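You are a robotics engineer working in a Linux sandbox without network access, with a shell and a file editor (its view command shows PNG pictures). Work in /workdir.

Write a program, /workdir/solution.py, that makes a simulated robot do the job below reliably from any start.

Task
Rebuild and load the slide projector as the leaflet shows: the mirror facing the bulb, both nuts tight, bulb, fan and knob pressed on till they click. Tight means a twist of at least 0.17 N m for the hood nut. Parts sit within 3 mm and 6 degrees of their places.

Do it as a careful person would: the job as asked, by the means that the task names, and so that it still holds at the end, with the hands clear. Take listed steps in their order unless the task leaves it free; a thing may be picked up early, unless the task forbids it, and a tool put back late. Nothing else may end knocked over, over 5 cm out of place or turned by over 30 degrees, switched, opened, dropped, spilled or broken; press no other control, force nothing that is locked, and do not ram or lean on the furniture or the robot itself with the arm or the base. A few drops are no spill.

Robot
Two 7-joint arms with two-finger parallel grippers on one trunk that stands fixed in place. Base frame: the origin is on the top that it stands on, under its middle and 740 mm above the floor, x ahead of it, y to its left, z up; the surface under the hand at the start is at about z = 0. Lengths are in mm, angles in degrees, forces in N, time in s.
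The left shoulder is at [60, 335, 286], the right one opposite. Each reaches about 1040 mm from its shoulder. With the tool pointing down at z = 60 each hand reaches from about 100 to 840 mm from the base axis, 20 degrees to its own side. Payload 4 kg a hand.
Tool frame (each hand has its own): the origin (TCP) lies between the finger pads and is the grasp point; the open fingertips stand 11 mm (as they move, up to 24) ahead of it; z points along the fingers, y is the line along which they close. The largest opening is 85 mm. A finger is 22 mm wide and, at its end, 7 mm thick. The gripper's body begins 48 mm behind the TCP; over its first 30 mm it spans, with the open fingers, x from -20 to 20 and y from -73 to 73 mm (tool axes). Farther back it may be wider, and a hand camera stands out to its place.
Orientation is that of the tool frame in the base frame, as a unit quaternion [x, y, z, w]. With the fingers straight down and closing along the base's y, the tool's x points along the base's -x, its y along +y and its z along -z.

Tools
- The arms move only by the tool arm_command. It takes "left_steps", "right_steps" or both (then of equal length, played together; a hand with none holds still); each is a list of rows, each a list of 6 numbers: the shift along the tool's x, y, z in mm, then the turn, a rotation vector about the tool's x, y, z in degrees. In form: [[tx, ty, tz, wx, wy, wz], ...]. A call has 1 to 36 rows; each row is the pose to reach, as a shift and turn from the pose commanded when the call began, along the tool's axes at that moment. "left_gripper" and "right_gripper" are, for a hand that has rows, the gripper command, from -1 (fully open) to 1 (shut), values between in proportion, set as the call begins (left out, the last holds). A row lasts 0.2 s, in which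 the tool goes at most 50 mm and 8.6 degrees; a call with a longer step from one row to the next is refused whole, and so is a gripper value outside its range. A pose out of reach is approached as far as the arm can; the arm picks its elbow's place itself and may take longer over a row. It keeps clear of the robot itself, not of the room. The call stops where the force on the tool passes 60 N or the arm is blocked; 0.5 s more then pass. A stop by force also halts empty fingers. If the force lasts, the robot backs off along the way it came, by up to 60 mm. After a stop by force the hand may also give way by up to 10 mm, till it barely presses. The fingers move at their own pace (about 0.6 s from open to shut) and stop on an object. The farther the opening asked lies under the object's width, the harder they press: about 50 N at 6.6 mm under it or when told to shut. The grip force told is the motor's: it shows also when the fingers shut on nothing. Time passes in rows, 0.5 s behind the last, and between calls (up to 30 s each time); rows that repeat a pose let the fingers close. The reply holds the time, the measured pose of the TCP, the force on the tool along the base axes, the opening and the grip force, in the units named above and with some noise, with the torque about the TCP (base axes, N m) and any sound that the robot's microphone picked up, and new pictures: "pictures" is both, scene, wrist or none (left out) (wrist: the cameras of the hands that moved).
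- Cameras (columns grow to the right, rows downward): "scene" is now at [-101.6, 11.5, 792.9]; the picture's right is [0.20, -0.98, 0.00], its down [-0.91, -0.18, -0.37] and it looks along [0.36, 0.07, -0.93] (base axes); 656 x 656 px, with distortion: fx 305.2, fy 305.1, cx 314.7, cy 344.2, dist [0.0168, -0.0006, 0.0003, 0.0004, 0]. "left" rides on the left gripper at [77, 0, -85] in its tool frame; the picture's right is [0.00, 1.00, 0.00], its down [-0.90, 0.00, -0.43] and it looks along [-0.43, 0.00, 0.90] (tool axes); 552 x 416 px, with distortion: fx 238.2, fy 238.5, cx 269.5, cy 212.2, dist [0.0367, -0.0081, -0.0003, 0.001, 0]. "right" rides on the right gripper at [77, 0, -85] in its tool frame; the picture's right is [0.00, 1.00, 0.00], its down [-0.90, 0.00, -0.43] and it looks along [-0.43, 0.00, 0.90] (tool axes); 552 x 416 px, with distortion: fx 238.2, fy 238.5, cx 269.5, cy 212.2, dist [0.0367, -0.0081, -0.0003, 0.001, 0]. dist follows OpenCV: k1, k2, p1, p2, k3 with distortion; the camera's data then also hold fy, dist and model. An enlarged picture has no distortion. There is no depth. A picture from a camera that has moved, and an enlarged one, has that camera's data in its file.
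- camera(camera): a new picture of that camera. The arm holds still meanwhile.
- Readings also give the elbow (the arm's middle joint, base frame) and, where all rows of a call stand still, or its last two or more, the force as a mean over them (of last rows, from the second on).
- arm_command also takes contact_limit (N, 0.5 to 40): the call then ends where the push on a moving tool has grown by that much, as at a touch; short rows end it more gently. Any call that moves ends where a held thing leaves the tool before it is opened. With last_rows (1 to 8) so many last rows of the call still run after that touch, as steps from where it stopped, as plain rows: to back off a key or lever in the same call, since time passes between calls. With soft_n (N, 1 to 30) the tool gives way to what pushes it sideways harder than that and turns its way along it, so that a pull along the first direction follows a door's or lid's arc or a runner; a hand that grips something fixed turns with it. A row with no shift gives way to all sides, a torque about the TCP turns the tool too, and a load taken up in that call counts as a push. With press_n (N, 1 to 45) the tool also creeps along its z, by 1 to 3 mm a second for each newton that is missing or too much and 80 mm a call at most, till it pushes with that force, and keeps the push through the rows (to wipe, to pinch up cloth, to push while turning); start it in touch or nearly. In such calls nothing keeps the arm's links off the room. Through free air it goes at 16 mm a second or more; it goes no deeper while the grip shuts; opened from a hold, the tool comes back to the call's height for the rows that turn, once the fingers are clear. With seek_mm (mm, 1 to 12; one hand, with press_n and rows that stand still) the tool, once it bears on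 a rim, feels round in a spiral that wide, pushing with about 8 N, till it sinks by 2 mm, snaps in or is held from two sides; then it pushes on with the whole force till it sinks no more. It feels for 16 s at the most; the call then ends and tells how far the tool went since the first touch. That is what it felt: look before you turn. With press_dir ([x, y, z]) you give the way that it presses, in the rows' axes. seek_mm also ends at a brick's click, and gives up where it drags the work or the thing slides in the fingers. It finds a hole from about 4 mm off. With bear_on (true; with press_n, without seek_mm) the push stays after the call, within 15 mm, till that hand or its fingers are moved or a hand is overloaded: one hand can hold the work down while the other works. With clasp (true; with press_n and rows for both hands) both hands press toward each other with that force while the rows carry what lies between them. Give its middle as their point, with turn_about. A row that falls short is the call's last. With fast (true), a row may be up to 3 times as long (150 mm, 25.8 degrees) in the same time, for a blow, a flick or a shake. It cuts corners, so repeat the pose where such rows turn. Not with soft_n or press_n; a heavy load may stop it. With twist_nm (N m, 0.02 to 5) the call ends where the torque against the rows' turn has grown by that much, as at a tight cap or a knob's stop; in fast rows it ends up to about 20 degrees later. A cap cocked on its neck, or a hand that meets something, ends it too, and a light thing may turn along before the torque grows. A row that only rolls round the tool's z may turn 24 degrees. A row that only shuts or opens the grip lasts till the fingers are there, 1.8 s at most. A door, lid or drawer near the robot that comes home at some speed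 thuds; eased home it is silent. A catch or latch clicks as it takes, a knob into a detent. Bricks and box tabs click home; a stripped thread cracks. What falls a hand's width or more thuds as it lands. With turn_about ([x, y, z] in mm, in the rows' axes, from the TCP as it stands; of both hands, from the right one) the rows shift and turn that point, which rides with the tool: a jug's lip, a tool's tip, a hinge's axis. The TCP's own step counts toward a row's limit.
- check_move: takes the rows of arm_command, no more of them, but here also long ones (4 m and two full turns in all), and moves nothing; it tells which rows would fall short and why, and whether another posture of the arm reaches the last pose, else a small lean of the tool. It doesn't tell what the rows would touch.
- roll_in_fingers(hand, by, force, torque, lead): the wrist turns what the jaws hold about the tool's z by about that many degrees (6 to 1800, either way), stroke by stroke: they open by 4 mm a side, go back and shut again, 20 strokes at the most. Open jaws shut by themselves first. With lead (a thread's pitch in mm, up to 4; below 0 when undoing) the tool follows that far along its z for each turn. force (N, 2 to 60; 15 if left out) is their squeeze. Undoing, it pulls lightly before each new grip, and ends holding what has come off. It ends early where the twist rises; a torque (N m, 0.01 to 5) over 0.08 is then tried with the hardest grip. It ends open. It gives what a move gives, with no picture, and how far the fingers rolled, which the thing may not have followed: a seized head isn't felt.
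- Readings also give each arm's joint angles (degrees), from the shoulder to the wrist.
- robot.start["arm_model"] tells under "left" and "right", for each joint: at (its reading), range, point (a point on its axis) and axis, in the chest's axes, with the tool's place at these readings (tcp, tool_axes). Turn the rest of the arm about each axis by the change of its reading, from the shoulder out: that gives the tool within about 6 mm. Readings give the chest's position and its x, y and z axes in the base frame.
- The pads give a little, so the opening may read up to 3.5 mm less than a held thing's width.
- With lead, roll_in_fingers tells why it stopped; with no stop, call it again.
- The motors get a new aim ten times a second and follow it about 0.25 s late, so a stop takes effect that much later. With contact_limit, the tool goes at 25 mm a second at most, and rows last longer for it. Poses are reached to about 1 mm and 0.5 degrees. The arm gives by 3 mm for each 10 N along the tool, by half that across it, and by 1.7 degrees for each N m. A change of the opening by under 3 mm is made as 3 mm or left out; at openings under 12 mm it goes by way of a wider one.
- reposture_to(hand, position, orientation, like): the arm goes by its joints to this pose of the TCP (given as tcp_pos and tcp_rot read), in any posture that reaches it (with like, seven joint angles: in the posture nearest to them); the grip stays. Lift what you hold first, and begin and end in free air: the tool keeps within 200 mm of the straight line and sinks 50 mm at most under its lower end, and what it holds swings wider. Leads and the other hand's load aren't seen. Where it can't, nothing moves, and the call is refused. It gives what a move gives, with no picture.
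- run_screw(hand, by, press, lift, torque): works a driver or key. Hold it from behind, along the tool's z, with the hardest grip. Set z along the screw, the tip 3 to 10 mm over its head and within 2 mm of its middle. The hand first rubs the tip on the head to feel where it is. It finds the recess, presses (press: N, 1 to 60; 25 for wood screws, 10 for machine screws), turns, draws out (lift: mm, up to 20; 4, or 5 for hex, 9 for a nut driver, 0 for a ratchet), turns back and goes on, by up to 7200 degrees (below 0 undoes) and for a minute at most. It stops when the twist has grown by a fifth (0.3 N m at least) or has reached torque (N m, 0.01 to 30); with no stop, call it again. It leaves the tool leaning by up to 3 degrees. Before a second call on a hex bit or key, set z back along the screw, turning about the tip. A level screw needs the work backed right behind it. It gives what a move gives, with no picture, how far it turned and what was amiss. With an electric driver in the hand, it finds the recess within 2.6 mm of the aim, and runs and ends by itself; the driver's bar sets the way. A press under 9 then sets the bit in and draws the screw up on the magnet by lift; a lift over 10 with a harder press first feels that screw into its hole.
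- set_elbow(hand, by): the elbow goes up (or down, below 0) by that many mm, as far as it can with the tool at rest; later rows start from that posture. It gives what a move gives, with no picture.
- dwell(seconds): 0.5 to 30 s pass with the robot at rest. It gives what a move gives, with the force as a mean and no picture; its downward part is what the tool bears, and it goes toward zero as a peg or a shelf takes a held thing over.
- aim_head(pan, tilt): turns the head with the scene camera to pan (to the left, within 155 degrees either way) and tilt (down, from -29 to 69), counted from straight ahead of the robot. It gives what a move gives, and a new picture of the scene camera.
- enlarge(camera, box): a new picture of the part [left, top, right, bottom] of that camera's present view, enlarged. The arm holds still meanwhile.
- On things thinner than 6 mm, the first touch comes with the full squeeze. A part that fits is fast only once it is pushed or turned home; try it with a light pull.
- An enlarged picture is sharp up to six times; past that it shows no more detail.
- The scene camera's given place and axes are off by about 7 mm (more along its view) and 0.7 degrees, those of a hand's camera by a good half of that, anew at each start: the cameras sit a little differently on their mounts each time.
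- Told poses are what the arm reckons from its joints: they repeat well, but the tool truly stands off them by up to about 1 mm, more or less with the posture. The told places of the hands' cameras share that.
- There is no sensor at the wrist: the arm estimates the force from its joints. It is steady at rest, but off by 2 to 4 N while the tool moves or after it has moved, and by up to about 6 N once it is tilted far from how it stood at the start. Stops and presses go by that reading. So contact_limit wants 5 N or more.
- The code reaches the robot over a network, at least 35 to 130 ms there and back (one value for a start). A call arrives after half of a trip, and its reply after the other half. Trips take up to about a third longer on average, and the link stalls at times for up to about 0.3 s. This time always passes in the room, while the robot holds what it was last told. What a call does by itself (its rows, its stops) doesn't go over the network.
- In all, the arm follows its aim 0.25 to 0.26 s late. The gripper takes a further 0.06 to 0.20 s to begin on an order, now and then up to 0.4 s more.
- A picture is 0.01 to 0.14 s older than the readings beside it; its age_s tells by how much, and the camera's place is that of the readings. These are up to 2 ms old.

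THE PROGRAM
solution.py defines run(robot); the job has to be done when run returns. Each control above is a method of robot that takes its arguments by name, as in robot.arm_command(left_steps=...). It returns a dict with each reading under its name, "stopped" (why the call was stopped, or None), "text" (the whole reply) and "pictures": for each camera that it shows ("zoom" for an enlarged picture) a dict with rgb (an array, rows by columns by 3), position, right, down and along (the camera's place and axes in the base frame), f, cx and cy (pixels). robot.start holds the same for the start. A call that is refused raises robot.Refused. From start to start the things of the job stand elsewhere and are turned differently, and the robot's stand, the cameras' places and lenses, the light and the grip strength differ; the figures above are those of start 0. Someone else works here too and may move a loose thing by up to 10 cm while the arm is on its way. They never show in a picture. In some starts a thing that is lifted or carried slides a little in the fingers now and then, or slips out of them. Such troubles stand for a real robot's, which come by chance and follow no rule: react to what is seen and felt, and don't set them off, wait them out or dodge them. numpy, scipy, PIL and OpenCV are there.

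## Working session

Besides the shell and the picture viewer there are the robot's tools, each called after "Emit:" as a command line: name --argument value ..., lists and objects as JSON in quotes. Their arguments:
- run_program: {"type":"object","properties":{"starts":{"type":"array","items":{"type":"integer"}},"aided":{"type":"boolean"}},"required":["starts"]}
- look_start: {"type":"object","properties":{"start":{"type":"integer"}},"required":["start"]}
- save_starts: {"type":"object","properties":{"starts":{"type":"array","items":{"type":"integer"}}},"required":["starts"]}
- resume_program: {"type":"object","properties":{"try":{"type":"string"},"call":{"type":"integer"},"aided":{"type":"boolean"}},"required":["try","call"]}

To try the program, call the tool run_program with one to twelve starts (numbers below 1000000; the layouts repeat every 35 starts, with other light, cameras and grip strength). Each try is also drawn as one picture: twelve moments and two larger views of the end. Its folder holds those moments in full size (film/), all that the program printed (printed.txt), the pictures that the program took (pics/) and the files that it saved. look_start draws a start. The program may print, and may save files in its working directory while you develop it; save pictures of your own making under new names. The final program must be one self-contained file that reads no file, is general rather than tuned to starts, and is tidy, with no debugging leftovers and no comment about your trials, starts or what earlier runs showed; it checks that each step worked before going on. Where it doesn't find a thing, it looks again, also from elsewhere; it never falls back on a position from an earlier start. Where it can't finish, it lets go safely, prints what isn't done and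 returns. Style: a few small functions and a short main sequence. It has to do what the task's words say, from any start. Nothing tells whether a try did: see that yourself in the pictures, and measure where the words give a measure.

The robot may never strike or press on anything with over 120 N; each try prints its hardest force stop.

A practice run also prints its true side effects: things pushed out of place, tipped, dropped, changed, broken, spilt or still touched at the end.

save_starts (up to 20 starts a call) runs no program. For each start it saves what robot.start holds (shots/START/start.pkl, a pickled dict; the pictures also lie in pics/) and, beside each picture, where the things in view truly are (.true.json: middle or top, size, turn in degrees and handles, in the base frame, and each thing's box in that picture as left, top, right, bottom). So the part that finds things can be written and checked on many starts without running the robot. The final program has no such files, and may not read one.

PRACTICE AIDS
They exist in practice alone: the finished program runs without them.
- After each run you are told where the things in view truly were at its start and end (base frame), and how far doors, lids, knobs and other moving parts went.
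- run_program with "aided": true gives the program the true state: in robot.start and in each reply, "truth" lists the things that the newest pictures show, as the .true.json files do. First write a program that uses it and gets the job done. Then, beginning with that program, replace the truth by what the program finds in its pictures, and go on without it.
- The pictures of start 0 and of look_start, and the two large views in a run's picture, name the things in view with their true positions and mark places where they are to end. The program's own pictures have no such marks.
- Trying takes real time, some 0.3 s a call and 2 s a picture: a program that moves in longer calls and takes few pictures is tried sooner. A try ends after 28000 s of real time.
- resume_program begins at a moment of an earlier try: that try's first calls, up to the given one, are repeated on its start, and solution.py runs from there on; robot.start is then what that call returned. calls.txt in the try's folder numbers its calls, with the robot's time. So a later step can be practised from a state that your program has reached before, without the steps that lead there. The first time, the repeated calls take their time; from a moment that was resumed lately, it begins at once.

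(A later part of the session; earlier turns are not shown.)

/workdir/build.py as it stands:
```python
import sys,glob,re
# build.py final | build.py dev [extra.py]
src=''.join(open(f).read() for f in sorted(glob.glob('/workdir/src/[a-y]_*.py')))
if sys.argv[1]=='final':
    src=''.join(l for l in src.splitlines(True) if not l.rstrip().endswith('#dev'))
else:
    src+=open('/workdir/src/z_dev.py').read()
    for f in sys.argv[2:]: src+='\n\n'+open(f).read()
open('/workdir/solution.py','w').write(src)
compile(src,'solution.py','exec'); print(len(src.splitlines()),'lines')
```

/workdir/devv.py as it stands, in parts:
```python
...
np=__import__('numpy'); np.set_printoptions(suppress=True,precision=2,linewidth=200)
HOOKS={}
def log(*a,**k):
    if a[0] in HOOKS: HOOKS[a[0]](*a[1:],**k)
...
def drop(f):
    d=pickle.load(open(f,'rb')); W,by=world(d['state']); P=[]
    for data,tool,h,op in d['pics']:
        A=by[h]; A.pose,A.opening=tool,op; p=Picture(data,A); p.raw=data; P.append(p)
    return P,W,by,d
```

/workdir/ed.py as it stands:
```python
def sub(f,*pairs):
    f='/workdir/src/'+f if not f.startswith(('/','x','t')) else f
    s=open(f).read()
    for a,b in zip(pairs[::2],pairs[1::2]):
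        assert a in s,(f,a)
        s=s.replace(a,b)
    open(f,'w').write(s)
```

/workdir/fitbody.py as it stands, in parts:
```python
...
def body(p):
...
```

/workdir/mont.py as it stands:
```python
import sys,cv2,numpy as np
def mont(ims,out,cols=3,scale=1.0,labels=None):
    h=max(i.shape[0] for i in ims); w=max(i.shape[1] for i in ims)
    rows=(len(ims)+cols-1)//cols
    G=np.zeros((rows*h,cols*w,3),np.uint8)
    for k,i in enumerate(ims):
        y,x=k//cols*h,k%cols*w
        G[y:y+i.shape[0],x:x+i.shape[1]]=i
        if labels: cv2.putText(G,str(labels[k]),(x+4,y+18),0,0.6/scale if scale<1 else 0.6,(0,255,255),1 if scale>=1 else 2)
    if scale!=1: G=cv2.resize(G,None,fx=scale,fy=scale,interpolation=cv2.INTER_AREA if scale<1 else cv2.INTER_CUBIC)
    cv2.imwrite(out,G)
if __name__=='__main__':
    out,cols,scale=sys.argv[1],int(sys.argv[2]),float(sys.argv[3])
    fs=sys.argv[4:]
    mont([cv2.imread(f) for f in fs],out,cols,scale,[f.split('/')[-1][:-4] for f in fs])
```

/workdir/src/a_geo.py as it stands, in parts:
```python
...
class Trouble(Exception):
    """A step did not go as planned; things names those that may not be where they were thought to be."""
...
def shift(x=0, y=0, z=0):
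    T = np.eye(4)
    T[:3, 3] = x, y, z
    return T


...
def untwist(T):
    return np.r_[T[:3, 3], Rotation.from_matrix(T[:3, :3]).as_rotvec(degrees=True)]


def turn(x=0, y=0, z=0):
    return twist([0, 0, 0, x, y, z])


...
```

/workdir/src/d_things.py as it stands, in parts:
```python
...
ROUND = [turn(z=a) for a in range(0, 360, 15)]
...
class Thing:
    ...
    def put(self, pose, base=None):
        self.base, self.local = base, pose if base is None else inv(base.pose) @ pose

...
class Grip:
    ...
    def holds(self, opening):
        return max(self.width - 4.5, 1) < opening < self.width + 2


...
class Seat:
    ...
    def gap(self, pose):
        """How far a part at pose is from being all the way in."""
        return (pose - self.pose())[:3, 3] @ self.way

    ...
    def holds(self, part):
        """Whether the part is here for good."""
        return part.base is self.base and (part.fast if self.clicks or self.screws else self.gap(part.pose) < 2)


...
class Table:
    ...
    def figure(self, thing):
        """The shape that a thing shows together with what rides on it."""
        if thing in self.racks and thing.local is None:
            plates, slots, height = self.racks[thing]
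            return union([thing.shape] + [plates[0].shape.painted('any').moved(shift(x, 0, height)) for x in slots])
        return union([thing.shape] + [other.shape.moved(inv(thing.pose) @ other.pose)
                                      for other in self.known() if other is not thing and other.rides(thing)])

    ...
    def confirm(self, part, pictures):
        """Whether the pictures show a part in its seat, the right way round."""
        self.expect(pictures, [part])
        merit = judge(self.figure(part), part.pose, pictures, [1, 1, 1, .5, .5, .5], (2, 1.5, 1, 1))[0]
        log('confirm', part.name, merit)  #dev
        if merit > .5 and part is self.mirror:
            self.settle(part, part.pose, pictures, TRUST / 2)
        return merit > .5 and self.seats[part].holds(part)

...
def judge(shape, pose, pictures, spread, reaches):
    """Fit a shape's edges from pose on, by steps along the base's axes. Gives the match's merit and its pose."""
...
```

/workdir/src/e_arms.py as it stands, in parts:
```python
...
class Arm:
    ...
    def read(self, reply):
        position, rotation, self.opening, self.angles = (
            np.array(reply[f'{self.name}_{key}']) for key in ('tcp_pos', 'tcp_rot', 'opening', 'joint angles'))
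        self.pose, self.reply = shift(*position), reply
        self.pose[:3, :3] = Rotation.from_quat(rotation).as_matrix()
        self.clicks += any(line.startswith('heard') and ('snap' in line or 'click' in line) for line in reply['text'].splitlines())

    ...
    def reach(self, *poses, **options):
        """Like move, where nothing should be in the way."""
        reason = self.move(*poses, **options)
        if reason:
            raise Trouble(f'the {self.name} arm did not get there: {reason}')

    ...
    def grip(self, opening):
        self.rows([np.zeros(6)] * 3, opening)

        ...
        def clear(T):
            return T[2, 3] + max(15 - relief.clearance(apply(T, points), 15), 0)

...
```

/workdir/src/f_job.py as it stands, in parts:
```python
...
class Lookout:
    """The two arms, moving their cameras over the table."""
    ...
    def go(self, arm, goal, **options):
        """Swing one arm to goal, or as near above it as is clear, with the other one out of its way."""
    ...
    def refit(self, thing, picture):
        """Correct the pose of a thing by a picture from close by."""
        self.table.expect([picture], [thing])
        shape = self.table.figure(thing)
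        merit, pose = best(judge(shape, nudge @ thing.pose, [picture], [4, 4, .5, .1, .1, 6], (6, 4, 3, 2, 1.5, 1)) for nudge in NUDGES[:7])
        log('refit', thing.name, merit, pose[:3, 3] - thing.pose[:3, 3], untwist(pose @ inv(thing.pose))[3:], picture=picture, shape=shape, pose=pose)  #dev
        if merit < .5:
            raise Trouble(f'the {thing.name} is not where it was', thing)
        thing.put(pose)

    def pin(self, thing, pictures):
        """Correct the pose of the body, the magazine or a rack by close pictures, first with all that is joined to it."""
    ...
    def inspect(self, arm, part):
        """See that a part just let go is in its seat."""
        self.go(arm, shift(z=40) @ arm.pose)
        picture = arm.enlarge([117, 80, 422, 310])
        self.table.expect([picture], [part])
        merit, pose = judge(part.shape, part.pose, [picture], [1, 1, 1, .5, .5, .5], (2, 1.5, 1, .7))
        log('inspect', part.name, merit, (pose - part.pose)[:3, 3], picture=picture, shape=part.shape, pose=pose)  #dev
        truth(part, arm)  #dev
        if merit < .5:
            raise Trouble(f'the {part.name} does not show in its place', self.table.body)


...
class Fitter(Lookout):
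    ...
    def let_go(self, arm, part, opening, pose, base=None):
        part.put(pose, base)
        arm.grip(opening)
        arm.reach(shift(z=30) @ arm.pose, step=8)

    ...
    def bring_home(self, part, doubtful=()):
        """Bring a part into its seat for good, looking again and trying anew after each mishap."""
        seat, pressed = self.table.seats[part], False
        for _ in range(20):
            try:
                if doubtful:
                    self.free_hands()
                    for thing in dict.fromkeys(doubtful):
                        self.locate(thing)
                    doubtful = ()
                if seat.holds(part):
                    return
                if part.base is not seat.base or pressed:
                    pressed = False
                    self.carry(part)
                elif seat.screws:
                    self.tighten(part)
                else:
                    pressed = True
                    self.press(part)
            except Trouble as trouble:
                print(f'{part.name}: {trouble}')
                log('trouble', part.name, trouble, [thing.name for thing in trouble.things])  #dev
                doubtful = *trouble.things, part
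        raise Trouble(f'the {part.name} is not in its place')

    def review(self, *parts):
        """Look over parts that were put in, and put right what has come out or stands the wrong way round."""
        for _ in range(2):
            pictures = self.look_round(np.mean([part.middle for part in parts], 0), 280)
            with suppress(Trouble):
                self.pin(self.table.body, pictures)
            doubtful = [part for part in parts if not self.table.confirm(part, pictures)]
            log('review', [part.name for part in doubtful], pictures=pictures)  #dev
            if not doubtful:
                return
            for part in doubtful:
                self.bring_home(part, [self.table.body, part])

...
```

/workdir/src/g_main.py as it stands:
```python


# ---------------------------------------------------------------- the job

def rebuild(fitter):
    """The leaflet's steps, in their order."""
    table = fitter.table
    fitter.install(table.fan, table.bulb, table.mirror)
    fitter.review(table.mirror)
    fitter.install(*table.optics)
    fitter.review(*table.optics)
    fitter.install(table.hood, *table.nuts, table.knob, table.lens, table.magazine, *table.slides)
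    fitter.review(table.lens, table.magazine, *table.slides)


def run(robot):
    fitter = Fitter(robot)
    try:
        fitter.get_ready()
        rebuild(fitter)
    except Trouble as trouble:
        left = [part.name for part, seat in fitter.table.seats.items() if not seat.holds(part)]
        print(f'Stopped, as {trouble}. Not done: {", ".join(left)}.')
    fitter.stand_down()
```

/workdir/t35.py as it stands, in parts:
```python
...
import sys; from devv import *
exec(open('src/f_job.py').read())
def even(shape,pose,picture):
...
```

```bash
cd /workdir; W=250 ./lg 024_start79 'plan rear cond' v | head -52
```

```text
plan rear condenser 3.59 1.47 left 16 0 
 #180 t=538.5 right 14 [ 218. 132. -235. 10.6 18.1 -11.9] -> [388.3, -332.6, 348.8] F[3.4, -1.3, 1.1] o85.3 q[ 24 -3 40 104 -16 76 -43] 
 #181 t=541.9 right 11 [ 179.4 179.4 -132.5 -15.3 8.6 -14.3] -> [300.0, -600.2, 399.5] F[-0.6, -0.3, 1.0] o85.3 q[ 2 9 62 84 -8 92 11] 
 #182 t=545.6 reposture_to right -> [300.1, -600.1, 400.2] F[0.2, -1.0, -0.9] o85.3 q[-44 6 6 82 -1 91 2] 
 #183 t=550.1 left 15 [-172.5 134.4 228.5 3.6 -11.8 36.8] {'left_gripper': 0.55} -> [282.9, 382.3, 170.3] F[-0.4, -0.5, -0.9] o19.2 q[-22 11 -11 126 3 56 -1] 
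refit optics rack 1.32 [0.4 0.3 0.28] [-0.01 0.08 -0.1 ] [25]
 #185 t=553.8 left 9 [-4.5 -0.8 75.5 0.1 -0.2 -0. ] -> [262.9, 379.8, 97.8] F[-0.6, -0.3, -0.5] o19.2 q[-23 20 -12 135 7 38 -5] 
 #186 t=555.0 left 2 [0.2 0.5 0.4 0.2 0.3 0.1] {'contact_limit': 10} -> [263.9, 379.6, 96.3] F[-0.4, -1.3, -0.5] o19.2 q[-22 20 -12 135 7 38 -6] 
 #187 t=557.0 left 6 [ 4.1 0.3 23.6 -0.3 -0.2 0.2] {'contact_limit': 8} -> [262.9, 379.0, 72.6] F[0.4, -1.3, 0.4] o19.2 q[-22 24 -11 136 8 32 -7] 
 #188 t=558.8 left 3 [0. 0. 0. 0. 0. 0.] {'left_gripper': 1.0} -> [263.0, 379.1, 72.7] F[0.5, -1.3, 0.6] o6.0 q[-22 24 -11 136 8 32 -7] 
 #189 t=561.7 left 11 [ -6.4 0.1 -29.3 0. 0. 0. ] {'contact_limit': 14} -> [262.7, 378.6, 103.2] F[1.0, 0.4, -2.0] o6.0 q[-23 19 -12 134 6 40 -5] 
 #190 t=568.5 left 29 [ 0.7 341.3 -63. 21.1 -0.1 97.6] -> [338.4, 46.0, 165.0] F[-0.3, -0.5, 0.9] o6.0 q[ 26 34 -39 98 28 68 14] 
held rear condenser 1.07 [ 0.02 -0.08 0.12 -0.2 0.01 -0.19] [26]
truth err(tool) [-0.62 -0.59 -0.16] tilt 0 mine 0.24 
there body 0.67 [-0.05 0.58 0.05 -0.06] 
pin body 0.68 [ 0.02 -0.03 -0.04 -0.01] [27]
 #192 t=572.5 left 5 [ 5.5 -2.4 24.1 -0. -0.2 0. ] {'contact_limit': 10} -> [340.7, 45.4, 140.4] F[0.1, 0.5, 1.3] o6.0 q[ 27 36 -37 99 30 66 13] 
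held rear condenser 1.07 [-0.3 0.09 1.95 0.04 -0.17 0.05] [28]
truth err(tool) [-0.13 -0.42 -1.66] tilt 0 mine 0.67 
there body 0.64 [ 0.03 0.09 0.32 -0.01] 
pin body 0.66 [ 0.02 -0.04 -0.04 -0. ] [29]
 #194 t=575.4 left 3 [ 2.3 -0.1 7.7 0. 0.7 -0. ] {'contact_limit': 10} -> [340.7, 45.2, 132.7] F[-0.2, 0.1, 0.5] o6.0 q[ 27 36 -37 101 30 64 12] 
 #195 t=577.7 left 20 [ 7.8 -0.1 35.5 -0. -0.2 -0. ] {'contact_limit': 12} -> [341.3, 44.5, 126.5] F[0.3, 0.7, 1.2] o6.0 q[ 27 37 -37 101 30 63 12] ["stopped in row 7 (left hand): TOUCH"]
 #196 t=595.0 left 2 [0. 0. 0. 0. 0. 0.] {'press_n': 11, 'seek_mm': 4, 'press_dir': [0.20, 0.00, 0.97]} -> [345.0, 42.6, 124.2] F[-3.6, 5.6, 8.4] o6.0 q[ 28 38 -36 99 30 64 12] ['the left tool went since the first touch: [3.9, -1.6, -2.2]']
gap rear condenser 15.83 [-3.81 2.1 15.83] False 
 #197 t=596.4 left 3 [-1.7 0.1 -8. -0. 0. 0. ] {'contact_limit': 14} -> [346.7, 41.4, 129.4] F[-0.3, 0.5, -1.3] o6.0 q[ 27 37 -36 99 30 64 12] 
 #198 t=598.0 left 3 [ -6.2 5.8 -12. 0.1 -0.1 1. ] {'contact_limit': 10} -> [340.8, 44.7, 141.9] F[-0.2, -0.9, -1.7] o6.0 q[ 27 36 -36 100 29 65 13] 
held rear condenser 0.44 [-0.04 -0.05 -0.22 0.01 -0.65 -0.01] [30]
truth err(tool) [ 4.01 1.74 -1.8 ] tilt 9 mine 0.42 
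there body 0.64 [-0.42 -0.03 0.45 -0.03] 
pin body 0.68 [ 0.03 -0.01 -0.02 0.01] [31]
 #200 t=602.4 left 3 [ 1.8 -0.3 9.4 0.1 0.4 0.2] {'contact_limit': 10} -> [340.6, 45.2, 132.6] F[0.2, -0.6, 0.0] o6.0 q[ 27 36 -36 101 29 63 13] 
 #201 t=605.3 left 20 [ 7.5 -0.6 35.5 0. 0. 0.2] {'contact_limit': 12} -> [341.1, 44.7, 124.4] F[-0.5, 0.4, 0.0] o6.0 q[ 27 37 -36 101 30 62 12] ["stopped in row 8 (left hand): TOUCH"]
 #202 t=622.7 left 2 [0. 0. 0. 0. 0. 0.] {'press_n': 11, 'seek_mm': 4, 'press_dir': [0.19, -0.00, 0.98]} -> [339.6, 42.9, 122.5] F[2.1, -1.6, 4.9] o6.0 q[ 28 36 -34 102 30 61 11] ['the left tool went since the first touch: [-1.5, -2.0, -1.7]']
gap rear condenser 14.15 [ 1.27 2.13 14.15] False 
 #203 t=624.6 left 3 [0. 0. 0. 0. 0. 0.] {'left_gripper': 0.69} -> [339.6, 43.1, 122.4] F[-0.1, -0.8, -0.6] o12.7 q[ 28 36 -34 102 30 61 11] 
 #204 t=626.4 left 5 [ -5.8 -0.2 -29.4 0. 0. 0. ] -> [338.2, 43.6, 149.9] F[-0.8, -0.7, -2.0] o12.7 q[ 27 34 -36 100 27 65 13] 
 #205 t=630.6 left 10 [ -4.5 -3.1 10.4 -2.8 11.2 -28.6] {'left_gripper': 1.0} -> [340.3, 50.5, 139.9] F[-0.3, -0.6, 0.4] o0.0 q[ 22 28 -32 110 19 48 -4] 
 #206 t=631.8 left 2 [ 0.7 -0.5 -0.7 -0.1 -0.1 -0.2] {'contact_limit': 10} -> [341.4, 49.7, 141.2] F[-1.0, 0.2, -1.0] o0.0 q[ 22 28 -31 109 19 48 -5] 
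 #207 t=635.0 left 25 [-0.7 0.1 46.8 -0.1 -0.2 0.2] {'contact_limit': 16} -> [342.2, 50.3, 128.0] F[0.2, -1.5, 0.9] o0.0 q[ 23 29 -30 110 20 46 -5] ["stopped in row 12 (left hand): TOUCH"]
press 16 17.56 0 
 #208 t=637.1 left 5 [ -0.5 1. -27.6 -0.1 0.1 0.2] -> [340.3, 49.5, 155.6] F[0.0, -0.2, -0.8] o0.0 q[ 22 26 -32 108 18 50 -4] 
trouble rear condenser the rear condenser does not go home ['body'] 
 #209 t=638.7 left 3 [0. 0. 0. 0. 0. 0.] {'left_gripper': 0.70} -> [340.3, 49.5, 155.3] F[0.2, 0.2, -1.1] o12.7 q[ 22 26 -32 108 18 50 -3] 
 #210 t=640.7 left 6 [ -0.1 -0.1 -64.7 0. -0. 0. ] -> [340.9, 49.8, 220.3] F[-0.3, -0.8, -0.7] o12.7 q[ 19 21 -34 102 13 61 1] 
 #211 t=644.4 left 9 [ -58.8 11.5 -104.6 -0.1 0. -14.4] {'left_gripper': -1.0} -> [301.0, 94.0, 325.0] F[0.3, -0.2, 0.2] o84.8 q[ 12 6 -35 98 4 77 -3] 
 #213 t=649.7 left 20 [ 39.4 -112.5 18.7 -23.4 -23.1 -87.7] {'left_gripper': -1.0} -> [408.5, 146.2, 305.7] F[-0.6, -0.7, -0.3] o84.8 q[ 0 24 -14 85 -20 88 -55] 
 #215 t=653.0 left 10 [ 0.2 -48.7 7.9 -6.9 2.8 40.1] {'left_gripper': -1.0} -> [371.3, 177.6, 298.8] F[-0.1, -1.8, -0.9] o84.8 q[-15 16 -23 99 -22 80 -8] 
 #216 t=655.9 left 10 [-40.3 -48.2 9.9 -0.6 11.5 49.8] {'left_gripper': -1.0} -> [321.7, 214.7, 282.7] F[1.3, -1.5, -0.3] o84.8 q[-31 3 -24 117 -30 71 60] 
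 #217 t=658.5 left 9 [-50.3 0.8 4.1 10.5 5.3 37.7] {'left_gripper': -1.0} -> [282.3, 241.4, 265.6] F[1.7, -1.1, 0.0] o84.8 q[-36 -10 -14 132 -36 67 114] 
locate body 1.25 0.51 [ 319.1 90.2 0.4 0. -0. -179. ] [32]
match body 1.25 [ 319.1 90.2 0.4 0. -0. -179. ] 
```

```bash
cd /workdir; W=230 ./lg 024_start75 'plan lens' v | head -26; ./lg 024_start75 'locate lens' | head -22; ./dm 024_start75 2 0.6 63 65 68; cp tmp/m.jpg tmp/m1.jpg; python3 -c "
import cv2,glob,numpy as np
a=cv2.imread(glob.glob('runs/024_start75/dbg/067*.jpg')[0]); b=[cv2.resize(cv2.imread(glob.glob(f'runs/024_start75/dbg/0{n}*.jpg')[0]),(552,416)) for n in (63,65,68)]
cv2.imwrite('tmp/m.jpg',np.vstack([np.hstack(b),a]))"
```

```text
plan lens 3.03 0.59 right 4 0 
 #310 t=1217.5 right 19 [-258.1 205. -20.4 -2.3 -3.2 79.5] {'right_gripper': -0.40} -> [337.8, -156.4, 138.5] F[0.3, -0.4, 1.2] o60.5 q[ 28 19 -7 121 7 43 -34] 
 #311 t=1221.9 right 18 [ 46.7 264.1 15.6 -0.4 2.4 80.2] {'right_gripper': -0.40} -> [411.4, -414.2, 136.0] F[-0.8, 0.7, 1.9] o60.5 q[ 5 20 19 120 -4 39 -58] 
refit lens 1.34 [-0.17 0.5 -0.07] [0.01 0. 0.65] [62]
 #313 t=1225.0 right 7 [ 3.9 -0.9 53.2 0.1 -0.1 -0.7] -> [414.8, -422.2, 83.4] F[0.1, -0.3, 1.8] o60.5 q[ 2 27 17 122 -7 29 -54] 
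 #314 t=1226.8 right 4 [-2.3 0.2 22. -0. -0.3 0.1] {'contact_limit': 10} -> [413.5, -421.9, 61.7] F[-0.1, -0.2, 1.0] o60.5 q[ 0 30 15 123 -8 26 -53] 
 #315 t=1229.5 right 7 [-1.7 -1.1 25.4 0.2 0.2 0.1] {'contact_limit': 8} -> [414.8, -422.0, 35.8] F[0.8, 0.5, 0.9] o60.5 q[ -2 34 13 124 -10 20 -52] 
 #316 t=1231.3 right 3 [0. 0. 0. 0. 0. 0.] {'right_gripper': 1.0} -> [415.0, -421.9, 36.1] F[0.7, 0.5, 1.0] o47.2 q[ -2 34 13 124 -10 20 -52] 
 #317 t=1234.3 right 11 [ 2.4 -0.1 -29.9 -0. -0. 0. ] {'contact_limit': 14} -> [415.5, -422.1, 66.4] F[1.1, 1.5, -1.1] o47.2 q[ 0 30 16 123 -8 26 -53] 
 #318 t=1242.0 right 33 [-183. -13. -222.2 10.1 7.3 -80.2] -> [371.2, -225.7, 272.8] F[1.1, 0.2, 0.8] o46.8 q[ 22 -2 0 117 6 55 -19] 
 #319 t=1248.5 right 28 [ -56.6 -167.9 -221.4 9.2 10.6 -84.4] -> [249.4, -64.4, 472.0] F[0.8, -1.2, 1.0] o46.8 q[ 42 -10 -11 87 0 85 40] 
 #320 t=1255.9 right 33 [ 138.3 -134.5 -170.3 2.5 13.8 -79.8] -> [72.6, 28.6, 633.9] F[-0.2, -1.3, 1.7] o46.8 q[ 65 5 -29 42 5 114 85] 
held lens 0.96 [ 0.08 -0.03 -0.11 0.04 0.09 -0.12] [63]
truth err(tool) [-0.23 0.07 0.07] tilt 20 mine 89.43 
there body 0.74 [ 1.44 0.2 -0.52 -0.06] 
pin body 0.76 [-0.42 -0.04 -0.11 0. ] [64]
 #322 t=1269.5 right 36 [ -2.7 -96.1 260.9 10.3 -0.4 0.2] {'contact_limit': 10} -> [72.3, 27.8, 355.4] F[0.3, -0.2, 1.1] o46.8 q[ 59 0 -28 98 0 72 87] 
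 #323 t=1281.4 right 35 [ -1. -43.8 266.1 9.7 -0.4 0.2] {'contact_limit': 10} -> [72.8, 29.3, 86.7] F[1.3, 0.3, 0.7] o46.8 q[ 72 29 -21 120 18 34 69] 
held lens 1.05 [ 0.04 0.04 -0.03 0.03 0.05 0.25] [65]
truth err(tool) [0.74 0.36 1.31] tilt 0 mine 89.76 
there body 0.69 [-2.38 -0.98 0.17 0.04] 
pin body 0.74 [-0.04 -0.06 0.02 0.04] [66]
 #325 t=1283.7 right 3 [-2.4 0.5 10.2 0.3 -0.2 -0.1] {'contact_limit': 10} -> [75.1, 30.3, 76.1] F[1.2, 1.8, 0.1] o46.8 q[ 73 30 -20 120 20 33 68] 
 #326 t=1290.0 right 28 [-53.6 -0.2 0.1 -0.1 0.2 -0.2] {'contact_limit': 8} -> [121.7, 26.3, 76.0] F[1.2, -1.2, 0.7] o46.8 q[ 65 30 -20 120 19 33 76] ["stopped in row 27 (right hand): TOUCH"]
gap lens 1.37 [ 0.48 -0.14 1.37] False 
 #327 t=1291.6 right 3 [0. 0. 0. 0. 0. 0.] {'right_gripper': -0.26} -> [121.7, 26.3, 75.8] F[1.8, -1.2, 1.5] o53.6 q[ 65 30 -20 120 19 33 76] 
locate lens 1.26 23.17 [120.4 26. 64.4 -85.4 -58.7 79.4] [67]
match lens 1.26 [120.4 26. 64.4 -85.4 -58.7 79.4] 
marks lens [0.] 
plan lens 3.56 1.68 left 13 0 
refit lens 1.36 [-1.34 -0.32 -0.42] [ 0. -0.02 1.77] [68]
trouble lens the lens is stuck ['body'] 
locate body 1.12 2.72 [246.3 57.1 -0.1 -0. 0. 175.7] [69]
match body 1.12 [246.3 57.1 -0.1 -0. 0. 175.7] 
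marks body [0.] 
locate lens 1.23 1.11 [119.2 25.5 63.8 -13.4 -89.9 10.1] [70]
match lens 1.23 [119.2 25.5 63.8 -13.4 -89.9 10.1] 
marks lens [0.] 
press 8 -1.23 0 
==== checkpoint lens call 377 cpu 194.21 
plan magazine 4.45 0.25 left 0 0 
refit magazine 1.48 [ 0.61 -0.96 0.62] [ 0.03 -0. 0.2 ] [71]
held magazine 1.11 [-0.27 -0.23 -0.29 0.01 -0.15 -0.01] [72]
truth err(tool) [-0.25 0.59 1.17] tilt 0 mine 0.08 
there body 0.45 [-0.42 1.4 -1.1 0.01] 
pin body 0.41 [-0.02 0.17 0.03 0.01] [73]
held magazine 1.15 [ 0.02 -0. -0.03 0. 0.07 0.01] [74]
truth err(tool) [ 0.46 -0.07 1.3 ] tilt 0 mine 0.07 
```

View /workdir/tmp/m.jpg

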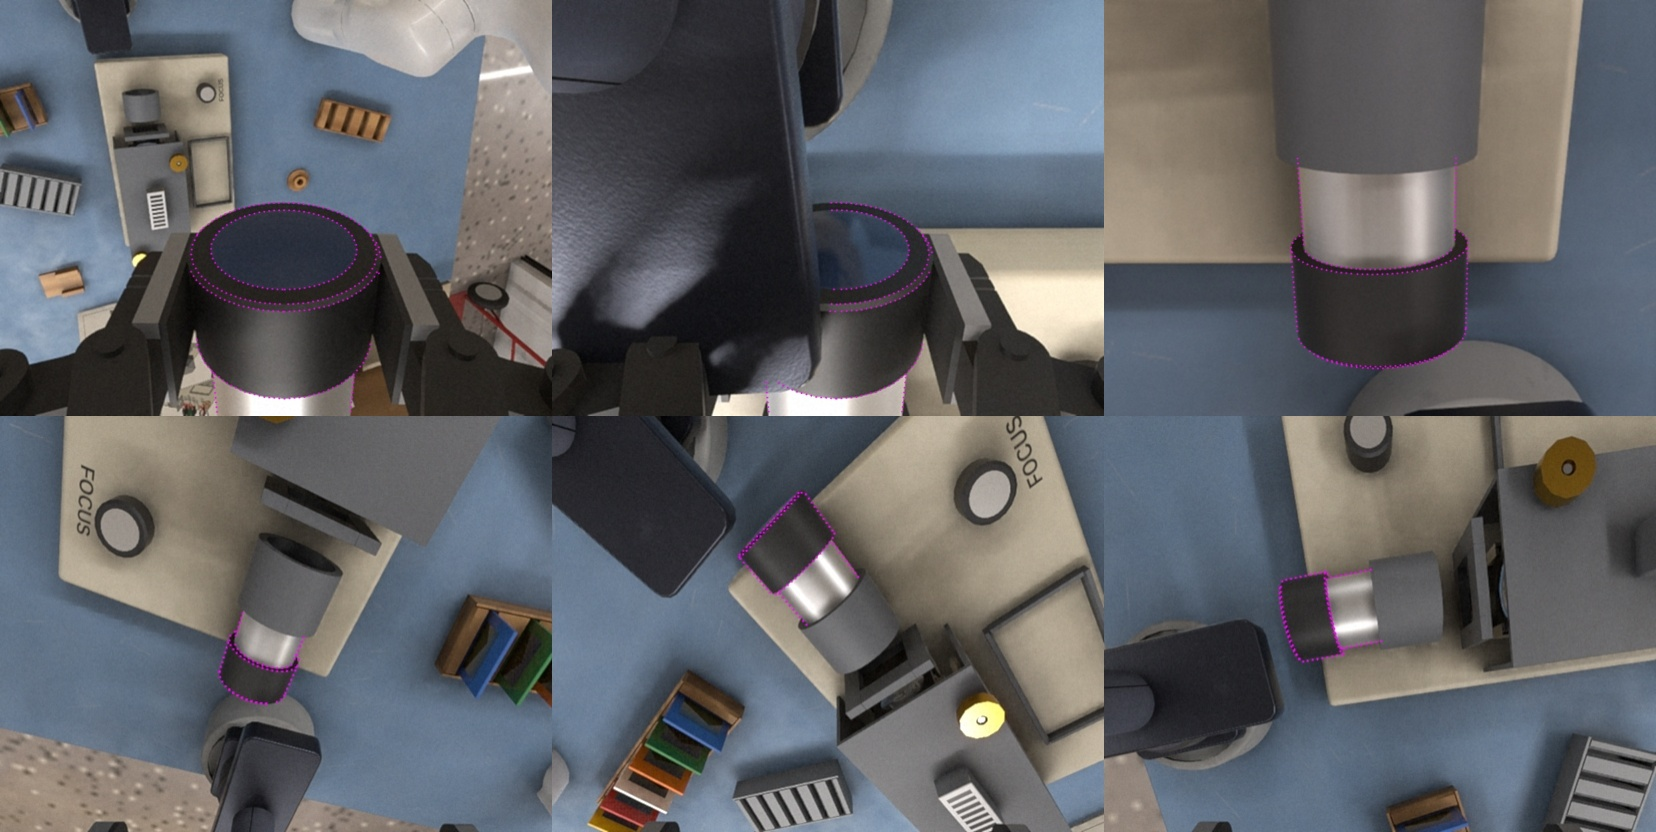

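```bash
cd /workdir; export OMP_NUM_THREADS=1; cat > t45.py <<'EOF'
from devv import *
P,W,by,d=drop(glob.glob('runs/024_start75/dbg/067*.pkl')[0])
pose=d['pose']; seat=W.seats[W.lens]; gap=seat.gap(pose); print(gap, untwist(W.body.pose))
pose = pose @ turn(z=np.degrees(np.arctan2(pose[2, 1], pose[2, 0])))
print(min((untwist(inv(seat.pose(gap)@s)@pose) for s in ROUND),key=norm))
EOF
python3 t45.py; W=200 ./lg 024_start75 'locate lens' v | head -8
```

```text
25.654677327929676 [248.97  56.45   0.19  -0.    -0.   175.61]
[-0.82 -0.17 -0.    1.77 -2.27 -0.03]
locate lens 1.26 23.17 [120.4 26. 64.4 -85.4 -58.7 79.4] [67]
match lens 1.26 [120.4 26. 64.4 -85.4 -58.7 79.4] 
marks lens [0.] 
plan lens 3.56 1.68 left 13 0 
 #343 t=1341.2 right 28 [-417. 294. -292.6 -16.2 -8.9 124.4] -> [300.7, -600.5, 398.4] F[0.0, 0.0, 1.7] o85.0 q[ 11 13 76 84 -12 93 17] 
 #344 t=1345.6 reposture_to right -> [300.1, -599.6, 399.9] F[1.8, -1.3, 2.9] o85.0 q[-47 6 1 83 0 91 0] 
 #345 t=1350.2 left 17 [-199.7 290.4 65.5 -5.9 5.3 24.6] {'left_gripper': -0.40} -> [379.7, 256.6, 335.0] F[0.5, 1.3, -0.4] o59.8 q[ -4 -2 -15 104 -1 71 -35] 
 #346 t=1354.3 left 16 [-364.7 87.1 127.8 3.1 -7.1 27.6] {'left_gripper': -0.40} -> [96.8, 28.2, 176.3] F[-0.1, 0.6, 0.1] o59.8 q[ 44 16 -46 122 15 49 -95] 
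```

```bash
cd /workdir; export OMP_NUM_THREADS=1; python3 - <<'EOF'
from ed import sub
sub('f_job.py',
"""            raise Trouble(f'the {thing.name} is not where it was', thing)
        thing.put(pose)
""","""            raise Trouble(f'the {thing.name} is not where it was', thing)
        thing.put(pose, thing.base)
""",
"self.go(arm, shift(z=40) @ arm.pose)\n        picture","self.go(arm, shift(z=25) @ arm.pose)\n        picture",
"""        arm.grip(opening)
        arm.reach(shift(z=30) @ arm.pose, step=8)""","""        arm.grip(opening)
        arm.reach(shift(z=45) @ arm.pose, step=8)""",
"seat, pressed = self.table.seats[part], False","seat, presses = self.table.seats[part], 0",
"""                if part.base is not seat.base or pressed:
                    pressed = False
""","""                if part.base is not seat.base or presses == 2:
                    presses = 0
""",
"                    pressed = True\n","                    presses += 1\n",
"self.pin(self.table.body, pictures)\n            doubtful","self.pin(self.table.seats[parts[-1]].base, pictures)\n            doubtful")
sub('d_things.py',"[1, 1, 1, .5, .5, .5], (2, 1.5, 1, 1))[0]","[1.5, 1.5, 1.5, .5, .5, .5], (3, 2, 1.5, 1, 1))[0]")
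sub('g_main.py',"""    fitter.review(table.lens, table.magazine, *table.slides)
""","""    fitter.review(table.magazine, *table.slides)
    fitter.review(table.knob, table.lens)
""")
EOF
cat > t46.py <<'EOF'
# replay reviews
from devv import *
exec(open('src/f_job.py').read())
out=[]
HOOKS['confirm']=lambda n,m: out.append(f'{n[:5]} {m:.2f}')
HOOKS['pin']=lambda n,s,d,**k: out.append(f'pin {s:.2f} {d.round(1)}')
for f in sorted(glob.glob('runs/02[34]_start*/dbg/*review*.pkl')):
    P,W,by,d=drop(f); L=Lookout.__new__(Lookout); L.table=W; out.clear()
    if W.slides[-1].base is not W.magazine: continue
    for x in W.seats: x.fast=True
    with suppress(Trouble): L.pin(W.magazine,P)
    for p in (W.magazine,*W.slides): W.confirm(p,P)
    print(f[5:24],*out,flush=True)
EOF
python3 t46.py
```

```text
023_start40/dbg/161 pin 0.75 [ 0.2 -0.2 -0.4  0.4] magaz 0.82 white 0.99 blue  1.04 yello 1.10 green 1.03 red s 0.89 orang 1.08
023_start41/dbg/148 pin 0.75 [-0.8  0.3 -0.9 -0.1] magaz 0.69 white 0.87 blue  0.92 yello 0.92 green 0.62 red s 0.75 orang 0.86
023_start43/dbg/112 pin 0.68 [0.1 0.5 0.4 0.2] magaz 0.71 white 1.01 blue  0.94 yello 0.88 green 0.82 red s 0.89 orang 1.04
023_start44/dbg/127 pin 0.70 [-0.6 -0.2 -0.7  0. ] magaz 0.79 white 1.07 blue  1.03 yello 1.06 green 0.86 red s 0.85 orang 0.98
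024_start73/dbg/116 pin 0.65 [-0.6 -0.5 -0.2 -0.1] magaz 0.76 white 1.02 blue  0.95 yello 0.98 green 0.75 red s 0.71 orang 0.96
024_start73/dbg/124 pin 0.68 [ 0.4 -0.3 -0.   0.4] magaz 0.74 white 0.86 blue  0.89 yello 0.79 green 0.73 red s 0.77 orang 1.01
024_start75/dbg/114 pin 0.69 [ 0.7 -0.8 -0.5  0.2] magaz 0.82 white 1.00 blue  1.00 yello 1.07 green 0.98 red s 0.84 orang 1.05
024_start77/dbg/144 pin 0.71 [-0.6  0.6  0.8  0.1] magaz 0.79 white 1.12 blue  0.96 yello 0.97 green 0.82 red s 0.90 orang 1.06
024_start78/dbg/112 pin 0.68 [-0.7  0.1  0.4  0. ] magaz 0.83 white 1.03 blue  0.95 yello 0.93 green 0.91 red s 0.91 orang 1.05
024_start78/dbg/116 pin 0.72 [-0.7  0.4  0.3  0. ] magaz 0.82 white 1.10 blue  1.10 yello 1.03 green 0.89 red s 0.94 orang 0.90
024_start79/dbg/123 pin 0.74 [-0.1 -0.1  0.2  0.2] magaz 0.81 white 1.06 blue  0.96 yello 1.00 green 0.80 red s 0.79 orang 0.98
024_start80/dbg/129 pin 0.64 [-0.2  0.3 -0.1  0. ] magaz 0.78 white 1.08 blue  0.98 yello 0.94 green 0.82 red s 0.74 orang 0.95
024_start80/dbg/133 pin 0.59 [-0.1  0.1  0.5 -0.1] magaz 0.74 white 0.97 blue  0.96 yello 0.91 green 0.82 red s 0.84 orang 1.06
024_start81/dbg/116 pin 0.72 [-0.5 -0.2 -0.5 -0.3] magaz 0.88 white 1.08 blue  0.90 yello 0.93 green 0.84 red s 0.82 orang 1.07
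```

```bash
cd /workdir; export OMP_NUM_THREADS=1; python3 - <<'EOF'
from ed import sub
sub('d_things.py',
"""        merit = judge(self.figure(part), part.pose, pictures, [1.5, 1.5, 1.5, .5, .5, .5], (3, 2, 1.5, 1, 1))[0]
        log('confirm', part.name, merit)  #dev
""","""        seat = self.seats[part]
        merit, pose = judge(self.figure(part), part.pose, pictures, [1.5, 1.5, 1.5, .5, .5, .5], (3, 2, 1.5, 1, 1))
        log('confirm', part.name, merit, seat.gap(pose))  #dev
""","return merit > .5 and self.seats[part].holds(part)","return merit > .5 and seat.gap(pose) < 2.7 and seat.holds(part)")
EOF
cat > t46.py <<'EOF'
# replay reviews
from devv import *
exec(open('src/f_job.py').read())
out=[]
HOOKS['confirm']=lambda n,m,g: out.append(f'{n[:5]} {m:.2f}/{g:.1f}')
for f in sorted(glob.glob('runs/024_start*/dbg/*review*.pkl')):
    P,W,by,d=drop(f); L=Lookout.__new__(Lookout); L.table=W; out.clear()
    for x in W.seats: x.fast=True
    parts=[W.magazine,*W.slides,W.knob,W.lens] if W.slides[-1].base is W.magazine else [p for p in W.optics if p.base is W.body]
    with suppress(Trouble): L.pin(W.seats[parts[1 if len(parts)>1 else 0]].base,P)
    for p in parts: W.confirm(p,P)
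    print(f[9:24],*out,flush=True)
EOF
python3 t46.py
```

```text
start73/dbg/026 mirro 1.35/-0.3
start73/dbg/046 mirro 1.27/-0.4 rear  0.95/-0.6 heat  1.06/-0.4 front 0.98/-0.5
start73/dbg/116 magaz 0.76/-0.5 white 1.02/-0.2 blue  0.95/-0.1 yello 0.98/-0.2 green 0.75/-0.2 red s 0.71/-0.3 orang 0.96/-0.3 knob 1.10/0.1 lens 0.99/0.4
start73/dbg/124 magaz 0.74/0.3 white 0.86/0.1 blue  0.89/-0.0 yello 0.79/-0.1 green 0.73/-0.1 red s 0.77/-0.4 orang 1.01/-0.3 knob 1.16/0.6 lens 0.93/0.2
start75/dbg/020 mirro 1.24/-0.2
start75/dbg/040 mirro 1.30/-0.0 rear  0.91/-0.2 heat  0.96/-0.0 front 0.94/-0.3
start75/dbg/114 magaz 0.82/-0.5 white 1.00/-0.1 blue  1.00/-0.1 yello 1.07/-0.1 green 0.98/-0.2 red s 0.84/-0.2 orang 1.05/0.1 knob 1.01/0.7 lens 0.76/0.8
start77/dbg/020 mirro 1.28/-0.3
start77/dbg/040 mirro 1.34/-0.3 rear  1.11/-0.7 heat  0.87/-0.2 front 0.94/-0.6
start77/dbg/144 magaz 0.79/0.5 white 1.12/-0.4 blue  0.96/-0.3 yello 0.97/-0.3 green 0.82/0.0 red s 0.90/-0.3 orang 1.06/0.0 knob 1.08/0.4 lens 0.53/-0.4
start78/dbg/020 mirro 1.24/-0.0
start78/dbg/042 mirro 1.35/0.2 rear  1.07/-0.3 heat  0.93/-0.6 front 0.96/0.2
start78/dbg/112 magaz 0.83/0.0 white 1.03/-0.4 blue  0.95/-0.4 yello 0.93/-0.3 green 0.91/-0.2 red s 0.91/-0.3 orang 1.05/-0.4 knob 1.12/0.8 lens 0.35/-0.6
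start78/dbg/116 magaz 0.82/0.3 white 1.10/-0.1 blue  1.10/0.1 yello 1.03/-0.1 green 0.89/0.0 red s 0.94/-0.1 orang 0.90/-0.2 knob 1.15/0.7 lens 0.65/-0.5
start79/dbg/024 mirro 1.19/-0.2
start79/dbg/053 mirro 1.10/0.5 rear  0.84/0.1 heat  0.98/0.2 front 0.91/0.8
start79/dbg/123 magaz 0.81/-0.2 white 1.06/-0.5 blue  0.96/-0.3 yello 1.00/-0.5 green 0.80/-0.4 red s 0.79/-0.5 orang 0.98/-0.5 knob 1.14/0.4 lens 1.08/-0.4
start80/dbg/024 mirro 1.25/-0.1
start80/dbg/055 mirro 1.30/-0.2 rear  1.02/-0.2 heat  1.09/-0.0 front 0.93/-0.5
start80/dbg/129 magaz 0.78/-0.3 white 1.08/-0.1 blue  0.98/-0.4 yello 0.94/-0.2 green 0.82/-0.0 red s 0.74/0.2 orang 0.95/-0.0 knob 1.04/0.4 lens 0.45/-0.7
start80/dbg/133 magaz 0.74/0.2 white 0.97/-0.0 blue  0.96/-0.5 yello 0.91/-0.2 green 0.82/-0.2 red s 0.84/-0.2 orang 1.06/-0.2 knob 0.97/0.7 lens 0.47/-0.7
start81/dbg/026 mirro 1.24/-0.0
start81/dbg/046 mirro 1.35/-0.1 rear  1.07/0.1 heat  1.04/-0.2 front 1.00/-0.1
start81/dbg/116 magaz 0.88/-0.4 white 1.08/0.3 blue  0.90/-0.0 yello 0.93/-0.0 green 0.84/-0.1 red s 0.82/-0.3 orang 1.07/-0.4 knob 1.13/0.0 lens 0.73/0.0
```

```bash
cd /workdir; sed -i 's/^DROPS = .*/DROPS = .25/' x1.py; python3 build.py dev x1.py
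```

```text
1643 lines
```

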